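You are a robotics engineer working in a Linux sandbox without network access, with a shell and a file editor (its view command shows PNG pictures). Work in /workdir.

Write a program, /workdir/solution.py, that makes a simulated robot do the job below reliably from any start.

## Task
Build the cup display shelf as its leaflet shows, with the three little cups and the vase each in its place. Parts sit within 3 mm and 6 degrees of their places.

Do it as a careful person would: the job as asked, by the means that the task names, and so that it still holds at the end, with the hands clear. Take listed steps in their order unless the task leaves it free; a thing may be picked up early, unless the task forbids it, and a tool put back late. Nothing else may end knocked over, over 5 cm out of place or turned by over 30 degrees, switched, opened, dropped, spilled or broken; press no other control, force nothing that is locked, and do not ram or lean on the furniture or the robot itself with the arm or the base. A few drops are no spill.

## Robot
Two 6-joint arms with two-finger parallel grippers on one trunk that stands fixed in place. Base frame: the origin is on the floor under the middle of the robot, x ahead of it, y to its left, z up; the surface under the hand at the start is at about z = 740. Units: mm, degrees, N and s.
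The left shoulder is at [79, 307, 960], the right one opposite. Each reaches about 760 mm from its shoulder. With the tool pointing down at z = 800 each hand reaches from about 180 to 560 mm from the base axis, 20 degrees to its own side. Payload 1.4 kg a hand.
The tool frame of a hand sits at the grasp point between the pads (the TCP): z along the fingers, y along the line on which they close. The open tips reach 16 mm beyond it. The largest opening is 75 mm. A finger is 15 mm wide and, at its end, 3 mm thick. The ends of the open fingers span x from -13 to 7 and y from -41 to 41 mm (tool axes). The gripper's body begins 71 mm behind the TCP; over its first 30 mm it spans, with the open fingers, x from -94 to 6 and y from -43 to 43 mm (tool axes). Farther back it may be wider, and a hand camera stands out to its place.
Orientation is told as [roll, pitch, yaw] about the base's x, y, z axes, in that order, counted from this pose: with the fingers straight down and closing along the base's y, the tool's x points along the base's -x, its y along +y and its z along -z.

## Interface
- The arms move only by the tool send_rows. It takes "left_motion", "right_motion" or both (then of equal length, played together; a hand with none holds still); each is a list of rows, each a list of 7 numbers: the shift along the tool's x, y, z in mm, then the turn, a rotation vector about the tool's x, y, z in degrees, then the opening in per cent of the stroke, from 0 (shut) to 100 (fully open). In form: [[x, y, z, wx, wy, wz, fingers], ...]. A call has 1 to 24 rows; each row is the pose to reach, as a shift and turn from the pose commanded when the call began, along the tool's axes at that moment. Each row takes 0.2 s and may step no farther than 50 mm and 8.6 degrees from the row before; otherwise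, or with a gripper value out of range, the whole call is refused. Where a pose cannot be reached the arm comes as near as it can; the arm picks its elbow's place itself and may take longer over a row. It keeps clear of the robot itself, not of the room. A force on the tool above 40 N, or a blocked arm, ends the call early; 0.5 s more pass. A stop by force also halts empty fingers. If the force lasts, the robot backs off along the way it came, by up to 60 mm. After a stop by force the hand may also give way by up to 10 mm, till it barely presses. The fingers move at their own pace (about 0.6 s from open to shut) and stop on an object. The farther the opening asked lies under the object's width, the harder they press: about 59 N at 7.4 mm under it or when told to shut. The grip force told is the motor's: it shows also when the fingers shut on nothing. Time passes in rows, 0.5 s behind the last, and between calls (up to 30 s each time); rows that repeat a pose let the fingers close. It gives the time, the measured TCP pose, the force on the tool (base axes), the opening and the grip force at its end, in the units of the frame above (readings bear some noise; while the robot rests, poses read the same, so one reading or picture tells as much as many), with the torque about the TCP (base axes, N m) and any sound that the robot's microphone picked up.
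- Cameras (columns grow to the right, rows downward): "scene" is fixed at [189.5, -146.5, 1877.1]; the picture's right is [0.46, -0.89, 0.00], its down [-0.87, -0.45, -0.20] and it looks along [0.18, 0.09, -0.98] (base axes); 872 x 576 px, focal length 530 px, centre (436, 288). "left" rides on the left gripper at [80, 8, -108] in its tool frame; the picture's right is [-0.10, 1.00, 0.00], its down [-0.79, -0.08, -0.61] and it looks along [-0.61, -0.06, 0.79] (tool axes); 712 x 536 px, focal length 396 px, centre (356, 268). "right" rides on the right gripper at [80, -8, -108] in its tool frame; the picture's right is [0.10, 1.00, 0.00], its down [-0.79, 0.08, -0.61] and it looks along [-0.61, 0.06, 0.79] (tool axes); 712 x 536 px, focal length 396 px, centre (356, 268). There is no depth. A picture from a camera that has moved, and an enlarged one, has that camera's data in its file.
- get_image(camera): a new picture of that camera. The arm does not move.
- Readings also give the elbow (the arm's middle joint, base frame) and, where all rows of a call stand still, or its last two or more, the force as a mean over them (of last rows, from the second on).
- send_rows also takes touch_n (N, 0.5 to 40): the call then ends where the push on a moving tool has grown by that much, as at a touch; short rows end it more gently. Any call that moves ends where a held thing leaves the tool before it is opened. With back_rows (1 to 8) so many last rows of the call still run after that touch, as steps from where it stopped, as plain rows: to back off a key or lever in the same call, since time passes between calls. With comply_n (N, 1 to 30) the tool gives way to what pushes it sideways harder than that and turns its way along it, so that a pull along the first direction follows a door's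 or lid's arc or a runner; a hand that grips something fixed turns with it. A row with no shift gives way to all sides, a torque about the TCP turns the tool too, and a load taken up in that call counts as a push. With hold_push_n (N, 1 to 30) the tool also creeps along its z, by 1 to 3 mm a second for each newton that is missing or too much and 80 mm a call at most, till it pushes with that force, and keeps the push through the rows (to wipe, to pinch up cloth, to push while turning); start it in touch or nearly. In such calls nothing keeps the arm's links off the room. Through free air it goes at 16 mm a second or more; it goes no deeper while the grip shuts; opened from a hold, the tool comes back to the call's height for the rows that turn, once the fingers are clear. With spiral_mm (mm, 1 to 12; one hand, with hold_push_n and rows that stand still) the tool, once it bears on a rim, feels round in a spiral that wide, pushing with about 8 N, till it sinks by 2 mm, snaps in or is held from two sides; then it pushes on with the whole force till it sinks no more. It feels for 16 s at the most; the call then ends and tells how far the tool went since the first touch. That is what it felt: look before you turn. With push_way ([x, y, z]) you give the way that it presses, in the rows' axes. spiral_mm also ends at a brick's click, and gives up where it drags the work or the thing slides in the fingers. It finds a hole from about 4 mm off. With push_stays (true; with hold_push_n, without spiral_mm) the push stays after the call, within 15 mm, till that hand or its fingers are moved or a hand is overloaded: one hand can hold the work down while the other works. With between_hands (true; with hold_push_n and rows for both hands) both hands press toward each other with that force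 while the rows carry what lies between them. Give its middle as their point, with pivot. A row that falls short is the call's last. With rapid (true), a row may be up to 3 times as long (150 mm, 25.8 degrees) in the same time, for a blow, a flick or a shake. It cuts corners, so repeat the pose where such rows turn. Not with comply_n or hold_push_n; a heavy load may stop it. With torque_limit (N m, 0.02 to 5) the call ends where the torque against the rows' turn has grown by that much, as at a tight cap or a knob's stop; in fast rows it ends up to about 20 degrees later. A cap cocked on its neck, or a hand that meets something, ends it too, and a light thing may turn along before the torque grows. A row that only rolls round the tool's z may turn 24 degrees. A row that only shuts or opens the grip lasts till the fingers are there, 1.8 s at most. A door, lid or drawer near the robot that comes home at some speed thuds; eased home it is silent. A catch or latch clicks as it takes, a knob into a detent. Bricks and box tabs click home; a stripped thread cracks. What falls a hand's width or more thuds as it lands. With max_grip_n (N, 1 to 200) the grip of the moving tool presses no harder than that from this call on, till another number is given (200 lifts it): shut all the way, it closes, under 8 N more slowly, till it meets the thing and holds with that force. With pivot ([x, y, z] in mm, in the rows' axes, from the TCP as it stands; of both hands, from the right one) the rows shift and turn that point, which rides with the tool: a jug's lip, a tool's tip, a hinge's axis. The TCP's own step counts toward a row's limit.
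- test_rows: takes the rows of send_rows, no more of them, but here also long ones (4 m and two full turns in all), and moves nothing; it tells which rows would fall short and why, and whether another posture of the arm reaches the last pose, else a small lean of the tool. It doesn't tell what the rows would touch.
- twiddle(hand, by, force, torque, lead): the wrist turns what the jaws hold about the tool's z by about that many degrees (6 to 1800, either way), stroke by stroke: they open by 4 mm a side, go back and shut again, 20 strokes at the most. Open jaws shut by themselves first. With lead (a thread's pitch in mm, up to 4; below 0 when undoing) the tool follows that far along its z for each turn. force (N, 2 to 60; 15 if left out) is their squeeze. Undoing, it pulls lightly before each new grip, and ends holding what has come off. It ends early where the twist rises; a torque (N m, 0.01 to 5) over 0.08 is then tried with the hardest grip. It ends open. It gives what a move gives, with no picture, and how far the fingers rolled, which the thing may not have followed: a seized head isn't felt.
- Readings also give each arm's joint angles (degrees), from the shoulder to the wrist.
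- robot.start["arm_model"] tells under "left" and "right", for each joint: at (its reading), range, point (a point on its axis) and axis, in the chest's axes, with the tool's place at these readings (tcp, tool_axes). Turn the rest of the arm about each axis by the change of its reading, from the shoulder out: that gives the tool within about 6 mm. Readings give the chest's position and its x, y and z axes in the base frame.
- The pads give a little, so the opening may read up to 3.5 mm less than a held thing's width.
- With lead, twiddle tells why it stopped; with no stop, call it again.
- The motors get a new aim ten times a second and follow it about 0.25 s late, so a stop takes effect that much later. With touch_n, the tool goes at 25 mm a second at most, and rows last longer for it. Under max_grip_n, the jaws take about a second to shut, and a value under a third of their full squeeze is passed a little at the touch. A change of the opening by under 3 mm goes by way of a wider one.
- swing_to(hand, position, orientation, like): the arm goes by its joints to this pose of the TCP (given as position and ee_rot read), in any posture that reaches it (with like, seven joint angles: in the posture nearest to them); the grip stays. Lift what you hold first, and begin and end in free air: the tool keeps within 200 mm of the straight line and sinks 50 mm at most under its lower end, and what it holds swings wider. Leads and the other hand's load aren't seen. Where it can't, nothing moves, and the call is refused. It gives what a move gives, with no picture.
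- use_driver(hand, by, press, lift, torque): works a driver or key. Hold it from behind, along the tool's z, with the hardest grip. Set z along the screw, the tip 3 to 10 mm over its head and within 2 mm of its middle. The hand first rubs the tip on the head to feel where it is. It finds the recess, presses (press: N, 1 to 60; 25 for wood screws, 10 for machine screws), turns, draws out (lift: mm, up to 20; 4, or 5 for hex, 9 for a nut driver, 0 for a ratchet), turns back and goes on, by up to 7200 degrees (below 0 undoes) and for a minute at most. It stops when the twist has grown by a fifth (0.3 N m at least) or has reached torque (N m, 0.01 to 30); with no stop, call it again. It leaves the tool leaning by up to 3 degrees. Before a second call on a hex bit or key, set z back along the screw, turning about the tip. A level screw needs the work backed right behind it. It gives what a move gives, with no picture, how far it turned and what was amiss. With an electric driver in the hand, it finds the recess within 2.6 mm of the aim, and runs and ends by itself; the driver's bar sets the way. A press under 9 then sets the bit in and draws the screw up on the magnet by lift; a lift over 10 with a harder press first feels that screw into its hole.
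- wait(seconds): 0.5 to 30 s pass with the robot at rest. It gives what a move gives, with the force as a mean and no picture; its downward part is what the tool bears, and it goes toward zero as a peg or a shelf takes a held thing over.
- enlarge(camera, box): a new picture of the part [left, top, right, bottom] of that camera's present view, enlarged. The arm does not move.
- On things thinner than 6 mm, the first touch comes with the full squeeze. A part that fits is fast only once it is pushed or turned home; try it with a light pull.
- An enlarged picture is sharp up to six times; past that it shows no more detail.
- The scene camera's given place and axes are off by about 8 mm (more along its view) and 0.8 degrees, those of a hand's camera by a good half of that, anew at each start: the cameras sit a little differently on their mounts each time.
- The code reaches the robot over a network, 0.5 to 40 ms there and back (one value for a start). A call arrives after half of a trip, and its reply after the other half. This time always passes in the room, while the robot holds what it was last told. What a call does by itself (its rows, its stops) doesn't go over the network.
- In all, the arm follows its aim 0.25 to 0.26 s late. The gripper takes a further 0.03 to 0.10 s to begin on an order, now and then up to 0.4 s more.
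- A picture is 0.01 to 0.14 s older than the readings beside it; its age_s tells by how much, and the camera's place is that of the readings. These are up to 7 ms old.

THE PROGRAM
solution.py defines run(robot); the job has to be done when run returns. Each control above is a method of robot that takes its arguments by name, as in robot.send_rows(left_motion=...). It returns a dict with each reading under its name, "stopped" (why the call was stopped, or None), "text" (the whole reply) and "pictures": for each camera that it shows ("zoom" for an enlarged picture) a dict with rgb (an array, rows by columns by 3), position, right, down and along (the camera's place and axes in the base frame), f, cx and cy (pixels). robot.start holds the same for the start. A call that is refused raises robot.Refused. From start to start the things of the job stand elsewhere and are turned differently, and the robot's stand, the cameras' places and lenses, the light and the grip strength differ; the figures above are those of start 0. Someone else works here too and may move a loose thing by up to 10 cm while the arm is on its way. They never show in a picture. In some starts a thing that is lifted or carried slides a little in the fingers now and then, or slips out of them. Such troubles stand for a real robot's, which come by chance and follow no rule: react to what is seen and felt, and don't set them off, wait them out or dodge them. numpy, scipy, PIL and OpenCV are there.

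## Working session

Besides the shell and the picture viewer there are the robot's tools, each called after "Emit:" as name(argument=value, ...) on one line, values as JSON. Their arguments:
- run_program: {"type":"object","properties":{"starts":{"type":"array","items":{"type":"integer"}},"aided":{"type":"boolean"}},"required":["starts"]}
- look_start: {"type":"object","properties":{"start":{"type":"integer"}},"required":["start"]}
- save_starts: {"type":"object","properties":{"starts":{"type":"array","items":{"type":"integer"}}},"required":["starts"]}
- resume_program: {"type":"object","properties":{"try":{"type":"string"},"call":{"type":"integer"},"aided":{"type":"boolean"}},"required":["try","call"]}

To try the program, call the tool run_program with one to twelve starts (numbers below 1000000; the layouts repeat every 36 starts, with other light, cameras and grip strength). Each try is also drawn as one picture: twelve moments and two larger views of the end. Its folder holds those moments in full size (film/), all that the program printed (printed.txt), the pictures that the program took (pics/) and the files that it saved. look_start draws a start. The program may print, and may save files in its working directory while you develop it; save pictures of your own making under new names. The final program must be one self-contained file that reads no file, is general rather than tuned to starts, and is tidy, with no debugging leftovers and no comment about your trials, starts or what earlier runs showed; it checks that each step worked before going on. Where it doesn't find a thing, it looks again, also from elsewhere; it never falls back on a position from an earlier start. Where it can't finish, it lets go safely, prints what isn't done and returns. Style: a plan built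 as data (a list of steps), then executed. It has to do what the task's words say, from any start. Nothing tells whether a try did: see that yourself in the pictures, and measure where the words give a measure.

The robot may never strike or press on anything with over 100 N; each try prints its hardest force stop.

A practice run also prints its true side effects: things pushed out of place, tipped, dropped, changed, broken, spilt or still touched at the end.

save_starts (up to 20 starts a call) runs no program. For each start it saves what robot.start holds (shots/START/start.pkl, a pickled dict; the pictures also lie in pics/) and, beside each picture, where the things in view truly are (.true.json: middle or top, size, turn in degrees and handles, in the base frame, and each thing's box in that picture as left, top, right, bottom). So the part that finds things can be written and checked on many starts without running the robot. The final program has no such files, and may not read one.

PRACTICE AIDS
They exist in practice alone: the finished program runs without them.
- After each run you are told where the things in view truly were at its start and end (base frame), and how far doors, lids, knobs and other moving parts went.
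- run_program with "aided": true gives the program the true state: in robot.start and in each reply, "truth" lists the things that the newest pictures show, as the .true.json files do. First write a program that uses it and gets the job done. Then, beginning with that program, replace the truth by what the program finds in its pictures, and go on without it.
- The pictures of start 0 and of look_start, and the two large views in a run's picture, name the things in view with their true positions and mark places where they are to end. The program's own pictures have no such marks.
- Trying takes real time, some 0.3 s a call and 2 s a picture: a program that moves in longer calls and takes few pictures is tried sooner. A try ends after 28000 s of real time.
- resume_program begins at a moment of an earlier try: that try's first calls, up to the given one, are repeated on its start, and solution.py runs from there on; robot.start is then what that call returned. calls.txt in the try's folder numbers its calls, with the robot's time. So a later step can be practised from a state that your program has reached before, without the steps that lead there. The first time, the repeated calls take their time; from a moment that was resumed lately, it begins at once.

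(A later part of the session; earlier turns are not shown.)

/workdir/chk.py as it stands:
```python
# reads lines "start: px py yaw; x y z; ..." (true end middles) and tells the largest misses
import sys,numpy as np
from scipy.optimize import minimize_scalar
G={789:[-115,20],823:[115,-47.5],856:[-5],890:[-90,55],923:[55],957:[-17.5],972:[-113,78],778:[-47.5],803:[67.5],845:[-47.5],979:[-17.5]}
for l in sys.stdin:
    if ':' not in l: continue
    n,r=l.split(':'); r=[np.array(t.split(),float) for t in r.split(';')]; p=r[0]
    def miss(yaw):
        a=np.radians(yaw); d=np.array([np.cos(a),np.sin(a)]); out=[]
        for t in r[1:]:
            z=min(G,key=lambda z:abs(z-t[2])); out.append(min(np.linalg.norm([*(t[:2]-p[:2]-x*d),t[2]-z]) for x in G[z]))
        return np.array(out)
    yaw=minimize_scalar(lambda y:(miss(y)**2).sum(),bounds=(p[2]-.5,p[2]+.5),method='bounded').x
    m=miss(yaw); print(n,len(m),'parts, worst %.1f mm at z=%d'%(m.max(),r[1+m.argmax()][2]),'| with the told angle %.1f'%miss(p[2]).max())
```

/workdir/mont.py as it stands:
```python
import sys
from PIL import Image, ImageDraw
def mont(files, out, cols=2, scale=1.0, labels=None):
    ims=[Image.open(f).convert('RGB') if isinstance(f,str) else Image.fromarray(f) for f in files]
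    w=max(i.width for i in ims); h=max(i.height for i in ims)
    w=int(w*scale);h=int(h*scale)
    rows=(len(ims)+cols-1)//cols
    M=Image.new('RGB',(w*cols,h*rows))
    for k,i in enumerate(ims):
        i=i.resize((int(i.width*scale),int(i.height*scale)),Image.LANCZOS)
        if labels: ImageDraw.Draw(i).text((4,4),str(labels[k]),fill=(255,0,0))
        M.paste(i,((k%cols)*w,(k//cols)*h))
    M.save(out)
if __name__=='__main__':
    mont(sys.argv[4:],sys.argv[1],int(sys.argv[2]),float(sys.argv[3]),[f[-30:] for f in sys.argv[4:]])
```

Emit:
run_program(starts=[112,113,114,115,116,117,118,119,120,121])

```text
start 112: the program ran to its end; ended at 1579 s after 743 calls; force stops 0; side effects: none; picture: runs/030_start112/film.png
truly, at the start (base frame, mm): shelf plinth middle [469.0, -44.0, 751.0], turned -95.0 degrees; short upright middle [395.0, 349.0, 783.0], turned -91.0 degrees; short upright middle [395.0, 299.0, 783.0], turned -91.0 degrees; tall upright middle [475.0, 349.0, 817.0], turned -91.0 degrees; short upright middle [474.0, 249.0, 783.0], turned -91.0 degrees; tall upright middle [475.0, 299.0, 817.0], turned -91.0 degrees; short upright middle [474.0, 199.0, 783.0], turned -91.0 degrees; four-slot board middle [585.0, 80.0, 746.0], turned -90.0 degrees; three-slot board middle [340.0, -118.0, 746.0], turned 116.0 degrees; long top board middle [330.0, -338.0, 746.0], turned -91.0 degrees; end crest middle [567.0, 387.0, 760.0], turned -65.0 degrees; end crest middle [348.0, 32.0, 760.0], turned -74.0 degrees; thimble cup middle [502.0, -476.0, 756.0], turned 142.0 degrees; little vase middle [551.0, -371.0, 781.0], turned 96.0 degrees; thimble cup middle [604.0, -139.0, 756.0], turned 86.0 degrees; thimble cup middle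 [438.0, -395.0, 756.0], turned -25.0 degrees
truly, at the end (base frame, mm): shelf plinth middle [469.0, -44.0, 751.0], turned -95.0 degrees; short upright middle [468.0, -64.0, 789.0], turned -94.0 degrees; short upright middle [465.0, -99.0, 923.0], turned -94.0 degrees; tall upright middle [476.0, 46.0, 890.0], turned 86.0 degrees; short upright middle [470.0, -39.0, 856.0], turned -94.0 degrees; tall upright middle [460.0, -159.0, 823.0], turned -94.0 degrees; short upright middle [478.0, 71.0, 789.0], turned -94.0 degrees; four-slot board middle [473.0, 3.0, 823.0], turned -94.0 degrees; three-slot board middle [465.0, -99.0, 890.0], turned -95.0 degrees; long top board middle [470.0, -27.0, 957.0], turned -94.0 degrees; end crest middle [477.0, 69.0, 972.0], turned -94.0 degrees; end crest middle [464.0, -121.0, 972.0], turned -94.0 degrees; thimble cup middle [472.0, 3.0, 778.0], turned -159.0 degrees; little vase middle [463.0, -111.0, 803.0], turned -4.0 degrees; thimble cup middle [472.0, 4.0, 845.0], turned 55.0 degrees; thimble cup middle [471.0, -27.0, 979.0], turned -47.0 degrees
top board: it does not lie as it did
left crest: it is hard to get at from this side
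The shelf is built.

start 113: the program ran to its end; ended at 1413 s after 686 calls; force stops 0; side effects: none; picture: runs/030_start113/film.png
truly, at the start (base frame, mm): shelf plinth middle [467.0, 37.0, 751.0], turned 121.0 degrees; short upright middle [485.0, 375.0, 783.0], turned -90.0 degrees; short upright middle [485.0, 325.0, 783.0], turned -90.0 degrees; tall upright middle [565.0, 375.0, 817.0], turned -90.0 degrees; short upright middle [565.0, 275.0, 783.0], turned -90.0 degrees; tall upright middle [565.0, 325.0, 817.0], turned -90.0 degrees; short upright middle [565.0, 225.0, 783.0], turned -90.0 degrees; four-slot board middle [650.0, 60.0, 746.0], turned -89.0 degrees; three-slot board middle [650.0, -127.0, 746.0], turned -87.0 degrees; long top board middle [436.0, -305.0, 746.0], turned 80.0 degrees; end crest middle [383.0, 253.0, 760.0], turned 51.0 degrees; end crest middle [528.0, 453.0, 760.0], turned -81.0 degrees; thimble cup middle [577.0, -164.0, 756.0], turned -99.0 degrees; little vase middle [640.0, -251.0, 781.0], turned 58.0 degrees; thimble cup middle [555.0, -486.0, 756.0], turned -84.0 degrees; thimble cup middle [578.0, -341.0, 756.0], turned 124.0 degrees
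truly, at the end (base frame, mm): shelf plinth middle [467.0, 37.0, 751.0], turned 121.0 degrees; short upright middle [469.0, 33.0, 856.0], turned 121.0 degrees; short upright middle [457.0, 54.0, 789.0], turned -59.0 degrees; tall upright middle [514.0, -40.0, 890.0], turned 122.0 degrees; short upright middle [438.0, 83.0, 923.0], turned -58.0 degrees; tall upright middle [407.0, 135.0, 823.0], turned -59.0 degrees; short upright middle [527.0, -61.0, 789.0], turned -59.0 degrees; four-slot board middle [492.0, -3.0, 823.0], turned -59.0 degrees; three-slot board middle [438.0, 83.0, 890.0], turned -59.0 degrees; long top board middle [475.0, 22.0, 957.0], turned 122.0 degrees; end crest middle [425.0, 102.0, 972.0], turned -59.0 degrees; end crest middle [526.0, -59.0, 972.0], turned 122.0 degrees; thimble cup middle [491.0, -4.0, 778.0], turned -79.0 degrees; little vase middle [432.0, 95.0, 803.0], turned 154.0 degrees; thimble cup middle [491.0, -4.0, 845.0], turned -36.0 degrees; thimble cup middle [476.0, 22.0, 979.0], turned 148.0 degrees
The shelf is built.

start 114: the program ran to its end; ended at 1650 s after 831 calls; force stops 0; side effects: none; picture: runs/030_start114/film.png
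truly, at the start (base frame, mm): shelf plinth middle [410.0, 0.0, 751.0], turned -90.0 degrees; short upright middle [304.0, 343.0, 783.0], turned -79.0 degrees; short upright middle [314.0, 294.0, 783.0], turned -79.0 degrees; tall upright middle [383.0, 358.0, 817.0], turned -79.0 degrees; short upright middle [402.0, 260.0, 783.0], turned -79.0 degrees; tall upright middle [392.0, 309.0, 817.0], turned -79.0 degrees; short upright middle [411.0, 211.0, 783.0], turned -79.0 degrees; four-slot board middle [532.0, 145.0, 746.0], turned -99.0 degrees; three-slot board middle [532.0, -266.0, 746.0], turned -106.0 degrees; long top board middle [266.0, -238.0, 746.0], turned -93.0 degrees; end crest middle [404.0, 464.0, 760.0], turned 62.0 degrees; end crest middle [515.0, 322.0, 760.0], turned -93.0 degrees; thimble cup middle [515.0, -109.0, 756.0], turned -155.0 degrees; little vase middle [385.0, -258.0, 781.0], turned 129.0 degrees; thimble cup middle [316.0, -426.0, 756.0], turned -40.0 degrees; thimble cup middle [299.0, -15.0, 756.0], turned 136.0 degrees
truly, at the end (base frame, mm): shelf plinth middle [410.0, 0.0, 751.0], turned -90.0 degrees; short upright middle [410.0, 5.0, 856.0], turned -90.0 degrees; short upright middle [410.0, -55.0, 923.0], turned -90.0 degrees; tall upright middle [410.0, -115.0, 823.0], turned -90.0 degrees; short upright middle [410.0, -20.0, 789.0], turned -90.0 degrees; tall upright middle [409.0, 90.0, 890.0], turned -90.0 degrees; short upright middle [410.0, 115.0, 789.0], turned -90.0 degrees; four-slot board middle [410.0, 48.0, 823.0], turned -90.0 degrees; three-slot board middle [410.0, -55.0, 890.0], turned -90.0 degrees; long top board middle [409.0, 18.0, 957.0], turned -90.0 degrees; end crest middle [409.0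, -78.0, 972.0], turned -90.0 degrees; end crest middle [409.0, 114.0, 972.0], turned -90.0 degrees; thimble cup middle [409.0, 48.0, 778.0], turned 63.0 degrees; little vase middle [411.0, -67.0, 803.0], turned -106.0 degrees; thimble cup middle [410.0, 49.0, 845.0], turned -33.0 degrees; thimble cup middle [409.0, 18.0, 979.0], turned 179.0 degrees
left crest: the fingers do not get round it
The shelf is built.

start 115: the program ran to its end; ended at 1425 s after 675 calls; force stops 0; side effects: none; picture: runs/030_start115/film.png
truly, at the start (base frame, mm): shelf plinth middle [404.0, -81.0, 751.0], turned -87.0 degrees; short upright middle [504.0, 256.0, 783.0], turned -86.0 degrees; short upright middle [508.0, 206.0, 783.0], turned -86.0 degrees; tall upright middle [584.0, 262.0, 817.0], turned -86.0 degrees; short upright middle [591.0, 162.0, 783.0], turned -86.0 degrees; tall upright middle [588.0, 212.0, 817.0], turned -86.0 degrees; short upright middle [595.0, 113.0, 783.0], turned -86.0 degrees; four-slot board middle [585.0, -24.0, 746.0], turned -92.0 degrees; three-slot board middle [510.0, -202.0, 746.0], turned -90.0 degrees; long top board middle [357.0, -357.0, 746.0], turned -74.0 degrees; end crest middle [308.0, 34.0, 760.0], turned -5.0 degrees; end crest middle [418.0, 164.0, 760.0], turned -59.0 degrees; thimble cup middle [585.0, -329.0, 756.0], turned -17.0 degrees; little vase middle [593.0, -582.0, 781.0], turned 87.0 degrees; thimble cup middle [383.0, -549.0, 756.0], turned -104.0 degrees; thimble cup middle [555.0, -451.0, 756.0], turned -58.0 degrees
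truly, at the end (base frame, mm): shelf plinth middle [404.0, -81.0, 751.0], turned -87.0 degrees; short upright middle [403.0, -76.0, 856.0], turned -87.0 degrees; short upright middle [405.0, -101.0, 789.0], turned -87.0 degrees; tall upright middle [399.0, 9.0, 890.0], turned -87.0 degrees; short upright middle [406.0, -136.0, 923.0], turned -87.0 degrees; tall upright middle [410.0, -196.0, 823.0], turned -87.0 degrees; short upright middle [398.0, 34.0, 789.0], turned -87.0 degrees; four-slot board middle [401.0, -33.0, 823.0], turned 93.0 degrees; three-slot board middle [407.0, -136.0, 890.0], turned -87.0 degrees; long top board middle [402.0, -63.0, 957.0], turned -87.0 degrees; end crest middle [407.0, -158.0, 972.0], turned -87.0 degrees; end crest middle [397.0, 32.0, 972.0], turned -87.0 degrees; thimble cup middle [402.0, -34.0, 778.0], turned -17.0 degrees; little vase middle [408.0, -148.0, 803.0], turned 64.0 degrees; thimble cup middle [400.0, -34.0, 845.0], turned -22.0 degrees; thimble cup middle [402.0, -63.0, 979.0], turned -9.0 degrees
The shelf is built.

start 116: the program ran to its end; ended at 1396 s after 636 calls; force stops 0; side effects: none; picture: runs/030_start116/film.png
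truly, at the start (base frame, mm): shelf plinth middle [486.0, -42.0, 751.0], turned -88.0 degrees; short upright middle [489.0, 398.0, 783.0], turned -92.0 degrees; short upright middle [487.0, 348.0, 783.0], turned -92.0 degrees; tall upright middle [568.0, 395.0, 817.0], turned -92.0 degrees; short upright middle [565.0, 295.0, 783.0], turned -92.0 degrees; tall upright middle [567.0, 345.0, 817.0], turned -92.0 degrees; short upright middle [563.0, 246.0, 783.0], turned -92.0 degrees; four-slot board middle [603.0, 83.0, 746.0], turned -94.0 degrees; three-slot board middle [592.0, -100.0, 746.0], turned -88.0 degrees; long top board middle [351.0, -172.0, 746.0], turned 91.0 degrees; end crest middle [386.0, 37.0, 760.0], turned -59.0 degrees; end crest middle [348.0, 360.0, 760.0], turned 113.0 degrees; thimble cup middle [559.0, -310.0, 756.0], turned -83.0 degrees; little vase middle [479.0, -440.0, 781.0], turned -42.0 degrees; thimble cup middle [472.0, -289.0, 756.0], turned -99.0 degrees; thimble cup middle [349.0, -434.0, 756.0], turned 151.0 degrees
truly, at the end (base frame, mm): shelf plinth middle [486.0, -42.0, 751.0], turned -88.0 degrees; short upright middle [486.0, -36.0, 856.0], turned -88.0 degrees; short upright middle [486.0, -62.0, 789.0], turned -88.0 degrees; tall upright middle [482.0, 48.0, 890.0], turned -88.0 degrees; short upright middle [489.0, -97.0, 923.0], turned -88.0 degrees; tall upright middle [490.0, -157.0, 823.0], turned -88.0 degrees; short upright middle [481.0, 73.0, 789.0], turned -88.0 degrees; four-slot board middle [484.0, 6.0, 823.0], turned -88.0 degrees; three-slot board middle [488.0, -97.0, 890.0], turned 92.0 degrees; long top board middle [486.0, -24.0, 957.0], turned 93.0 degrees; end crest middle [481.0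, 71.0, 972.0], turned -87.0 degrees; end crest middle [490.0, -120.0, 972.0], turned -89.0 degrees; thimble cup middle [484.0, 5.0, 778.0], turned -13.0 degrees; little vase middle [488.0, -109.0, 803.0], turned -162.0 degrees; thimble cup middle [484.0, 6.0, 845.0], turned -30.0 degrees; thimble cup middle [485.0, -24.0, 979.0], turned -171.0 degrees
The shelf is built.

start 117: the program ran to its end; ended at 1414 s after 702 calls; force stops 0; side effects: none; picture: runs/030_start117/film.png
truly, at the start (base frame, mm): shelf plinth middle [397.0, -32.0, 751.0], turned -78.0 degrees; short upright middle [415.0, 374.0, 783.0], turned -95.0 degrees; short upright middle [411.0, 324.0, 783.0], turned -95.0 degrees; tall upright middle [495.0, 368.0, 817.0], turned -95.0 degrees; short upright middle [487.0, 268.0, 783.0], turned -95.0 degrees; tall upright middle [491.0, 318.0, 817.0], turned -95.0 degrees; short upright middle [483.0, 218.0, 783.0], turned -95.0 degrees; four-slot board middle [527.0, 18.0, 746.0], turned -89.0 degrees; three-slot board middle [533.0, -164.0, 746.0], turned -82.0 degrees; long top board middle [356.0, -378.0, 746.0], turned -86.0 degrees; end crest middle [274.0, 229.0, 760.0], turned 156.0 degrees; end crest middle [576.0, 181.0, 760.0], turned -55.0 degrees; thimble cup middle [267.0, -218.0, 756.0], turned -81.0 degrees; little vase middle [479.0, -502.0, 781.0], turned -145.0 degrees; thimble cup middle [442.0, -224.0, 756.0], turned 76.0 degrees; thimble cup middle [444.0, -305.0, 756.0], turned -89.0 degrees
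truly, at the end (base frame, mm): shelf plinth middle [397.0, -32.0, 751.0], turned -78.0 degrees; short upright middle [408.0, -86.0, 923.0], turned 101.0 degrees; short upright middle [402.0, -52.0, 789.0], turned -78.0 degrees; tall upright middle [379.0, 56.0, 890.0], turned -78.0 degrees; short upright middle [397.0, -27.0, 856.0], turned -77.0 degrees; tall upright middle [421.0, -145.0, 823.0], turned 101.0 degrees; short upright middle [374.0, 81.0, 789.0], turned -78.0 degrees; four-slot board middle [388.0, 14.0, 823.0], turned -78.0 degrees; three-slot board middle [409.0, -86.0, 890.0], turned -78.0 degrees; long top board middle [394.0, -15.0, 957.0], turned -79.0 degrees; end crest middle [375.0, 79.0, 972.0], turned 102.0 degrees; end crest middle [413.0, -108.0, 972.0], turned 102.0 degrees; thimble cup middle [388.0, 15.0, 778.0], turned -165.0 degrees; little vase middle [412.0, -97.0, 803.0], turned -170.0 degrees; thimble cup middle [388.0, 14.0, 845.0], turned 130.0 degrees; thimble cup middle [394.0, -16.0, 979.0], turned 171.0 degrees
vase: it does not lie as it did
The shelf is built.

start 118: the program ran to its end; ended at 1265 s after 619 calls; force stops 0; side effects: none; picture: runs/030_start118/film.png
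truly, at the start (base frame, mm): shelf plinth middle [415.0, -19.0, 751.0], turned -91.0 degrees; short upright middle [360.0, 379.0, 783.0], turned -80.0 degrees; short upright middle [369.0, 329.0, 783.0], turned -80.0 degrees; tall upright middle [439.0, 392.0, 817.0], turned -80.0 degrees; short upright middle [457.0, 294.0, 783.0], turned -80.0 degrees; tall upright middle [448.0, 343.0, 817.0], turned -80.0 degrees; short upright middle [465.0, 245.0, 783.0], turned -80.0 degrees; four-slot board middle [550.0, 91.0, 746.0], turned -91.0 degrees; three-slot board middle [532.0, -93.0, 746.0], turned -96.0 degrees; long top board middle [284.0, -336.0, 746.0], turned -103.0 degrees; end crest middle [257.0, 264.0, 760.0], turned 157.0 degrees; end crest middle [602.0, 345.0, 760.0], turned -136.0 degrees; thimble cup middle [487.0, -426.0, 756.0], turned 14.0 degrees; little vase middle [445.0, -313.0, 781.0], turned -74.0 degrees; thimble cup middle [288.0, -158.0, 756.0], turned -160.0 degrees; thimble cup middle [528.0, -331.0, 756.0], turned 103.0 degrees
truly, at the end (base frame, mm): shelf plinth middle [415.0, -19.0, 751.0], turned -91.0 degrees; short upright middle [413.0, -74.0, 923.0], turned 89.0 degrees; short upright middle [414.0, -39.0, 789.0], turned -91.0 degrees; tall upright middle [416.0, 71.0, 890.0], turned -91.0 degrees; short upright middle [414.0, -13.0, 856.0], turned -91.0 degrees; tall upright middle [413.0, -134.0, 823.0], turned 89.0 degrees; short upright middle [417.0, 96.0, 789.0], turned -91.0 degrees; four-slot board middle [415.0, 29.0, 823.0], turned -91.0 degrees; three-slot board middle [413.0, -74.0, 890.0], turned -91.0 degrees; long top board middle [414.0, -1.0, 957.0], turned -91.0 degrees; end crest middle [415.0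, 95.0, 972.0], turned 89.0 degrees; end crest middle [412.0, -97.0, 972.0], turned -92.0 degrees; thimble cup middle [416.0, 30.0, 778.0], turned 38.0 degrees; little vase middle [413.0, -86.0, 803.0], turned 40.0 degrees; thimble cup middle [415.0, 28.0, 845.0], turned 29.0 degrees; thimble cup middle [414.0, 0.0, 979.0], turned 166.0 degrees
The shelf is built.

start 119: the program ran to its end; ended at 1402 s after 653 calls; force stops 0; side effects: none; picture: runs/030_start119/film.png
truly, at the start (base frame, mm): shelf plinth middle [423.0, -55.0, 751.0], turned 91.0 degrees; short upright middle [456.0, 423.0, 783.0], turned -104.0 degrees; short upright middle [443.0, 375.0, 783.0], turned -104.0 degrees; tall upright middle [533.0, 403.0, 817.0], turned -104.0 degrees; short upright middle [508.0, 306.0, 783.0], turned -104.0 degrees; tall upright middle [521.0, 355.0, 817.0], turned -104.0 degrees; short upright middle [496.0, 258.0, 783.0], turned -104.0 degrees; four-slot board middle [530.0, 78.0, 746.0], turned -89.0 degrees; three-slot board middle [523.0, -166.0, 746.0], turned -96.0 degrees; long top board middle [276.0, -271.0, 746.0], turned -92.0 degrees; end crest middle [258.0, 90.0, 760.0], turned -131.0 degrees; end crest middle [318.0, 356.0, 760.0], turned -76.0 degrees; thimble cup middle [296.0, -108.0, 756.0], turned 165.0 degrees; little vase middle [481.0, -309.0, 781.0], turned 48.0 degrees; thimble cup middle [391.0, -300.0, 756.0], turned 153.0 degrees; thimble cup middle [352.0, -475.0, 756.0], turned -151.0 degrees
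truly, at the end (base frame, mm): shelf plinth middle [423.0, -55.0, 751.0], turned 92.0 degrees; short upright middle [423.0, -60.0, 856.0], turned 92.0 degrees; short upright middle [423.0, -35.0, 789.0], turned -89.0 degrees; tall upright middle [420.0, 59.0, 823.0], turned 91.0 degrees; short upright middle [422.0, 0.0, 923.0], turned -88.0 degrees; tall upright middle [425.0, -145.0, 890.0], turned -88.0 degrees; short upright middle [426.0, -170.0, 789.0], turned 92.0 degrees; four-slot board middle [424.0, -103.0, 823.0], turned -89.0 degrees; three-slot board middle [421.0, 0.0, 890.0], turned -89.0 degrees; long top board middle [423.0, -73.0, 957.0], turned -89.0 degrees; end crest middle [425.0, -168.0, 972.0], turned -88.0 degrees; end crest middle [421.0, 23.0, 972.0], turned -89.0 degrees; thimble cup middle [425.0, -103.0, 778.0], turned 59.0 degrees; little vase middle [421.0, 12.0, 803.0], turned 73.0 degrees; thimble cup middle [423.0, -102.0, 845.0], turned 147.0 degrees; thimble cup middle [424.0, -72.0, 979.0], turned -29.0 degrees
tall right upright: stopped in row 13 (left hand): the held thing left the tool; the commanded pose is now the measured one
The shelf is built.

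start 120: the program ran to its end; ended at 1449 s after 714 calls; force stops 0; side effects: none; picture: runs/030_start120/film.png
truly, at the start (base frame, mm): shelf plinth middle [449.0, -84.0, 751.0], turned 40.0 degrees; short upright middle [443.0, 309.0, 783.0], turned -94.0 degrees; short upright middle [439.0, 260.0, 783.0], turned -94.0 degrees; tall upright middle [522.0, 303.0, 817.0], turned -94.0 degrees; short upright middle [515.0, 204.0, 783.0], turned -94.0 degrees; tall upright middle [519.0, 253.0, 817.0], turned -94.0 degrees; short upright middle [511.0, 154.0, 783.0], turned -94.0 degrees; four-slot board middle [635.0, 30.0, 746.0], turned -90.0 degrees; three-slot board middle [640.0, -146.0, 746.0], turned -89.0 degrees; long top board middle [359.0, -357.0, 746.0], turned 94.0 degrees; end crest middle [362.0, 405.0, 760.0], turned -86.0 degrees; end crest middle [651.0, 198.0, 760.0], turned -143.0 degrees; thimble cup middle [509.0, -375.0, 756.0], turned 83.0 degrees; little vase middle [518.0, -451.0, 781.0], turned -144.0 degrees; thimble cup middle [600.0, -431.0, 756.0], turned 122.0 degrees; thimble cup middle [493.0, -263.0, 756.0], turned 1.0 degrees
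truly, at the end (base frame, mm): shelf plinth middle [449.0, -84.0, 751.0], turned 40.0 degrees; short upright middle [445.0, -87.0, 856.0], turned -140.0 degrees; short upright middle [464.0, -71.0, 789.0], turned -140.0 degrees; tall upright middle [380.0, -142.0, 890.0], turned -140.0 degrees; short upright middle [491.0, -49.0, 923.0], turned -140.0 degrees; tall upright middle [537.0, -9.0, 823.0], turned -140.0 degrees; four-slot board middle [413.0, -114.0, 823.0], turned -140.0 degrees; three-slot board middle [491.0, -48.0, 890.0], turned 40.0 degrees; long top board middle [436.0, -96.0, 957.0], turned 40.0 degrees; end crest middle [509.0, -34.0, 972.0], turned 40.0 degrees; end crest middle [363.0, -157.0, 972.0], turned -140.0 degrees; thimble cup middle [413.0, -115.0, 778.0], turned 114.0 degrees; little vase middle [501.0, -41.0, 803.0], turned -112.0 degrees; thimble cup middle [413.0, -114.0, 845.0], turned 180.0 degrees; thimble cup middle [435.0, -96.0, 979.0], turned 19.0 degrees
top board: the fingers do not get round it
right crest: the fingers do not get round it
The shelf is built.

start 121: the program ran to its end; ended at 1500 s after 691 calls; force stops 0; side effects: none; picture: runs/030_start121/film.png
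truly, at the start (base frame, mm): shelf plinth middle [458.0, -40.0, 751.0], turned -87.0 degrees; short upright middle [352.0, 356.0, 783.0], turned -56.0 degrees; short upright middle [380.0, 315.0, 783.0], turned -56.0 degrees; tall upright middle [418.0, 401.0, 817.0], turned -56.0 degrees; short upright middle [475.0, 318.0, 783.0], turned -56.0 degrees; tall upright middle [447.0, 360.0, 817.0], turned -56.0 degrees; short upright middle [503.0, 277.0, 783.0], turned -56.0 degrees; four-slot board middle [602.0, 91.0, 746.0], turned -93.0 degrees; three-slot board middle [568.0, -106.0, 746.0], turned -98.0 degrees; long top board middle [444.0, -501.0, 746.0], turned -52.0 degrees; end crest middle [334.0, 59.0, 760.0], turned 121.0 degrees; end crest middle [622.0, 240.0, 760.0], turned -177.0 degrees; thimble cup middle [353.0, -261.0, 756.0], turned 173.0 degrees; little vase middle [441.0, -255.0, 781.0], turned -145.0 degrees; thimble cup middle [577.0, -269.0, 756.0], turned 113.0 degrees; thimble cup middle [361.0, -30.0, 756.0], turned -14.0 degrees
truly, at the end (base frame, mm): shelf plinth middle [458.0, -40.0, 751.0], turned -87.0 degrees; short upright middle [460.0, -95.0, 923.0], turned -87.0 degrees; short upright middle [459.0, -59.0, 789.0], turned -87.0 degrees; tall upright middle [464.0, -154.0, 823.0], turned -87.0 degrees; short upright middle [457.0, -34.0, 856.0], turned -87.0 degrees; tall upright middle [453.0, 51.0, 890.0], turned -87.0 degrees; short upright middle [452.0, 75.0, 789.0], turned -87.0 degrees; four-slot board middle [455.0, 8.0, 823.0], turned -87.0 degrees; three-slot board middle [460.0, -94.0, 890.0], turned -87.0 degrees; long top board middle [456.0, -22.0, 957.0], turned 93.0 degrees; end crest middle [451.0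, 74.0, 972.0], turned 93.0 degrees; end crest middle [461.0, -118.0, 972.0], turned 93.0 degrees; thimble cup middle [456.0, 9.0, 778.0], turned 155.0 degrees; little vase middle [461.0, -107.0, 803.0], turned 28.0 degrees; thimble cup middle [455.0, 8.0, 845.0], turned 143.0 degrees; thimble cup middle [457.0, -22.0, 979.0], turned 41.0 degrees
The shelf is built.
```

```bash
cd /workdir && cp solution.py solution_run030.py && python chk.py <<'E'
112: 469 -44 -95; 468 -64 789; 465 -99 923; 476 46 890; 470 -39 856; 460 -159 823; 478 71 789; 473 3 823; 465 -99 890; 470 -27 957; 477 69 972; 464 -121 972; 472 3 778; 463 -111 803; 472 4 845; 471 -27 979
113: 467 37 121; 469 33 856; 457 54 789; 514 -40 890; 438 83 923; 407 135 823; 527 -61 789; 492 -3 823; 438 83 890; 475 22 957; 425 102 972; 526 -59 972; 491 -4 778; 432 95 803; 491 -4 845; 476 22 979
114: 410 0 -90; 410 5 856; 410 -55 923; 410 -115 823; 410 -20 789; 409 90 890; 410 115 789; 410 48 823; 410 -55 890; 409 18 957; 409 -78 972; 409 114 972; 409 48 778; 411 -67 803; 410 49 845; 409 18 979
115: 404 -81 -87; 403 -76 856; 405 -101 789; 399 9 890; 406 -136 923; 410 -196 823; 398 34 789; 401 -33 823; 407 -136 890; 402 -63 957; 407 -158 972; 397 32 972; 402 -34 778; 408 -148 803; 400 -34 845; 402 -63 979
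116: 486 -42 -88; 486 -36 856; 486 -62 789; 482 48 890; 489 -97 923; 490 -157 823; 481 73 789; 484 6 823; 488 -97 890; 486 -24 957; 481 71 972; 490 -120 972; 484 5 778; 488 -109 803; 484 6 845; 485 -24 979
117: 397 -32 -78; 408 -86 923; 402 -52 789; 379 56 890; 397 -27 856; 421 -145 823; 374 81 789; 388 14 823; 409 -86 890; 394 -15 957; 375 79 972; 413 -108 972; 388 15 778; 412 -97 803; 388 14 845; 394 -16 979
118: 415 -19 -91; 413 -74 923; 414 -39 789; 416 71 890; 414 -13 856; 413 -134 823; 417 96 789; 415 29 823; 413 -74 890; 414 -1 957; 415 95 972; 412 -97 972; 416 30 778; 413 -86 803; 415 28 845; 414 0 979
119: 423 -55 92; 423 -60 856; 423 -35 789; 420 59 823; 422 0 923; 425 -145 890; 426 -170 789; 424 -103 823; 421 0 890; 423 -73 957; 425 -168 972; 421 23 972; 425 -103 778; 421 12 803; 423 -102 845; 424 -72 979
120: 449 -84 40; 445 -87 856; 464 -71 789; 380 -142 890; 491 -49 923; 537 -9 823; 413 -114 823; 491 -48 890; 436 -96 957; 509 -34 972; 363 -157 972; 413 -115 778; 501 -41 803; 413 -114 845; 435 -96 979
121: 458 -40 -87; 460 -95 923; 459 -59 789; 464 -154 823; 457 -34 856; 453 51 890; 452 75 789; 455 8 823; 460 -94 890; 456 -22 957; 451 74 972; 461 -118 972; 456 9 778; 461 -107 803; 455 8 845; 457 -22 979
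E
cat runs/030_start120/printed.txt | tail; ls runs/030_start120/film runs/030_start120/pics | tail -30; grep -n -i -E "thud|sound|left the tool" runs/030_start1*/calls.txt | cut -c1-220 | head
```

```text
112 15 parts, worst 1.4 mm at z=972 | with the told angle 1.9
113 15 parts, worst 2.0 mm at z=972 | with the told angle 2.6
114 15 parts, worst 1.5 mm at z=845 | with the told angle 1.5
115 15 parts, worst 1.5 mm at z=972 | with the told angle 1.6
116 15 parts, worst 1.0 mm at z=856 | with the told angle 1.3
117 15 parts, worst 1.7 mm at z=803 | with the told angle 1.6
118 15 parts, worst 2.1 mm at z=972 | with the told angle 2.2
119 15 parts, worst 1.3 mm at z=845 | with the told angle 1.9
120 14 parts, worst 0.9 mm at z=979 | with the told angle 1.1
121 15 parts, worst 1.6 mm at z=778 | with the told angle 1.6
top board: the fingers do not get round it
right crest: the fingers do not get round it
The shelf is built.
714_left.json
714_left.png
717_left.json
717_left.png
723_left.json
723_left.png
727_left.json
727_left.png
733_right.json
733_right.png
735_right.json
735_right.png
741_right.json
741_right.png
745_right.json
745_right.png
753_left.json
753_left.png
754_right.json
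754_right.png
759_right.json
759_right.png
760_left.json
760_left.png
764_right.json
764_right.png
766_right.json
766_right.png
769_right.json
769_right.png
```

View /workdir/runs/030_start120/film.png

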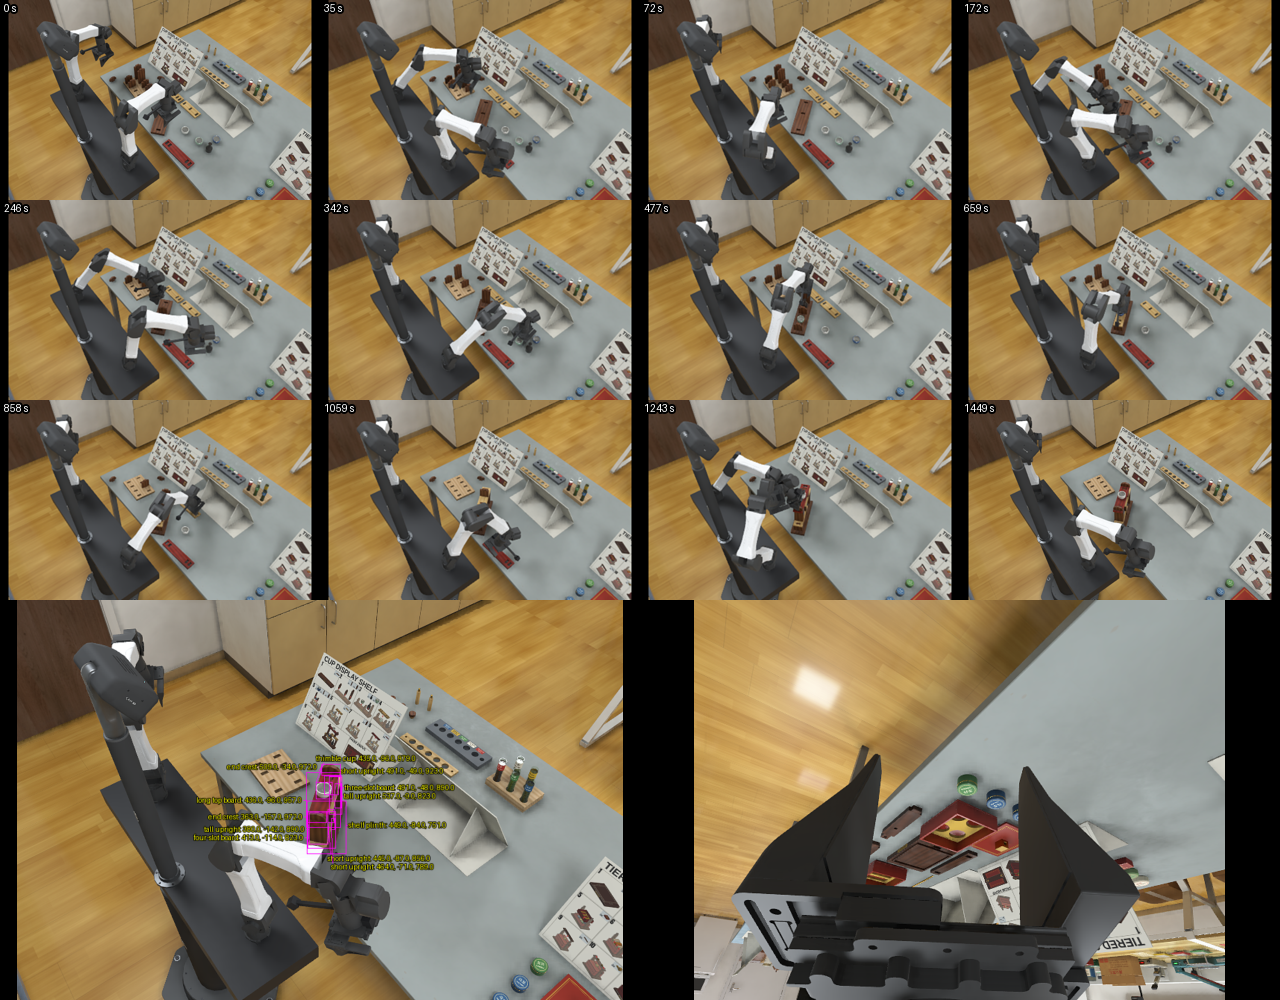

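```bash
cd /workdir && python mont.py /tmp/m120.png 2 0.9 runs/030_start120/pics/760_left.png runs/030_start120/pics/764_right.png runs/030_start120/pics/766_right.png runs/030_start120/pics/769_right.png; head -c 1500 runs/030_start119/calls.txt; grep -c . runs/030_start119/calls.txt
```

```text
1 3.2 s send_rows
2 6.2 s send_rows
3 10.2 s send_rows
4 14.0 s send_rows
5 14.0 s get_image
6 18.9 s send_rows
7 21.8 s send_rows
8 21.8 s get_image
9 27.5 s send_rows
10 27.5 s get_image
11 33.0 s send_rows
12 33.0 s get_image
13 36.7 s send_rows
14 36.8 s get_image
15 42.0 s send_rows
16 46.1 s send_rows
17 49.7 s send_rows
18 53.2 s send_rows
19 53.2 s get_image
20 59.1 s send_rows
21 59.1 s get_image
22 63.2 s send_rows
23 66.7 s send_rows
24 66.7 s get_image
25 70.5 s send_rows
26 74.0 s send_rows
27 74.1 s get_image
28 108.6 s send_rows
29 112.9 s send_rows
30 117.8 s send_rows
31 122.2 s send_rows
32 122.2 s get_image
33 125.3 s send_rows
34 125.3 s get_image
35 127.1 s send_rows
36 128.6 s send_rows
37 130.1 s send_rows
38 131.6 s send_rows
39 134.0 s send_rows
40 135.1 s send_rows
41 137.0 s send_rows
42 139.7 s send_rows
43 139.7 s get_image
44 144.7 s send_rows
45 149.0 s send_rows
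46 149.0 s get_image
47 151.9 s send_rows
48 153.4 s send_rows
49 154.9 s send_rows
50 156.4 s send_rows
51 157.9 s send_rows
52 163.2 s send_rows
53 166.8 s send_rows
54 166.8 s get_image
55 167.2 s get_image
56 168.9 s send_rows
57 170.4 s send_rows
58 171.9 s send_rows
59 173.5 s send_rows
60 173.5 s get_image
61 173.9 s get_image
62 175.6 s send_rows
63 177.2 s send_rows
64 178.8 s send_rows
65 180.3 s send_rows
66 180.3 s get_image
67 180.7 s get_image
68 182.4 s send_rows
69 183.9 s send_rows
70 185.4 s send_rows
71 186.9 s send_rows
72 186.9 s get_image
73 187.3 s get_image
74 18653
```

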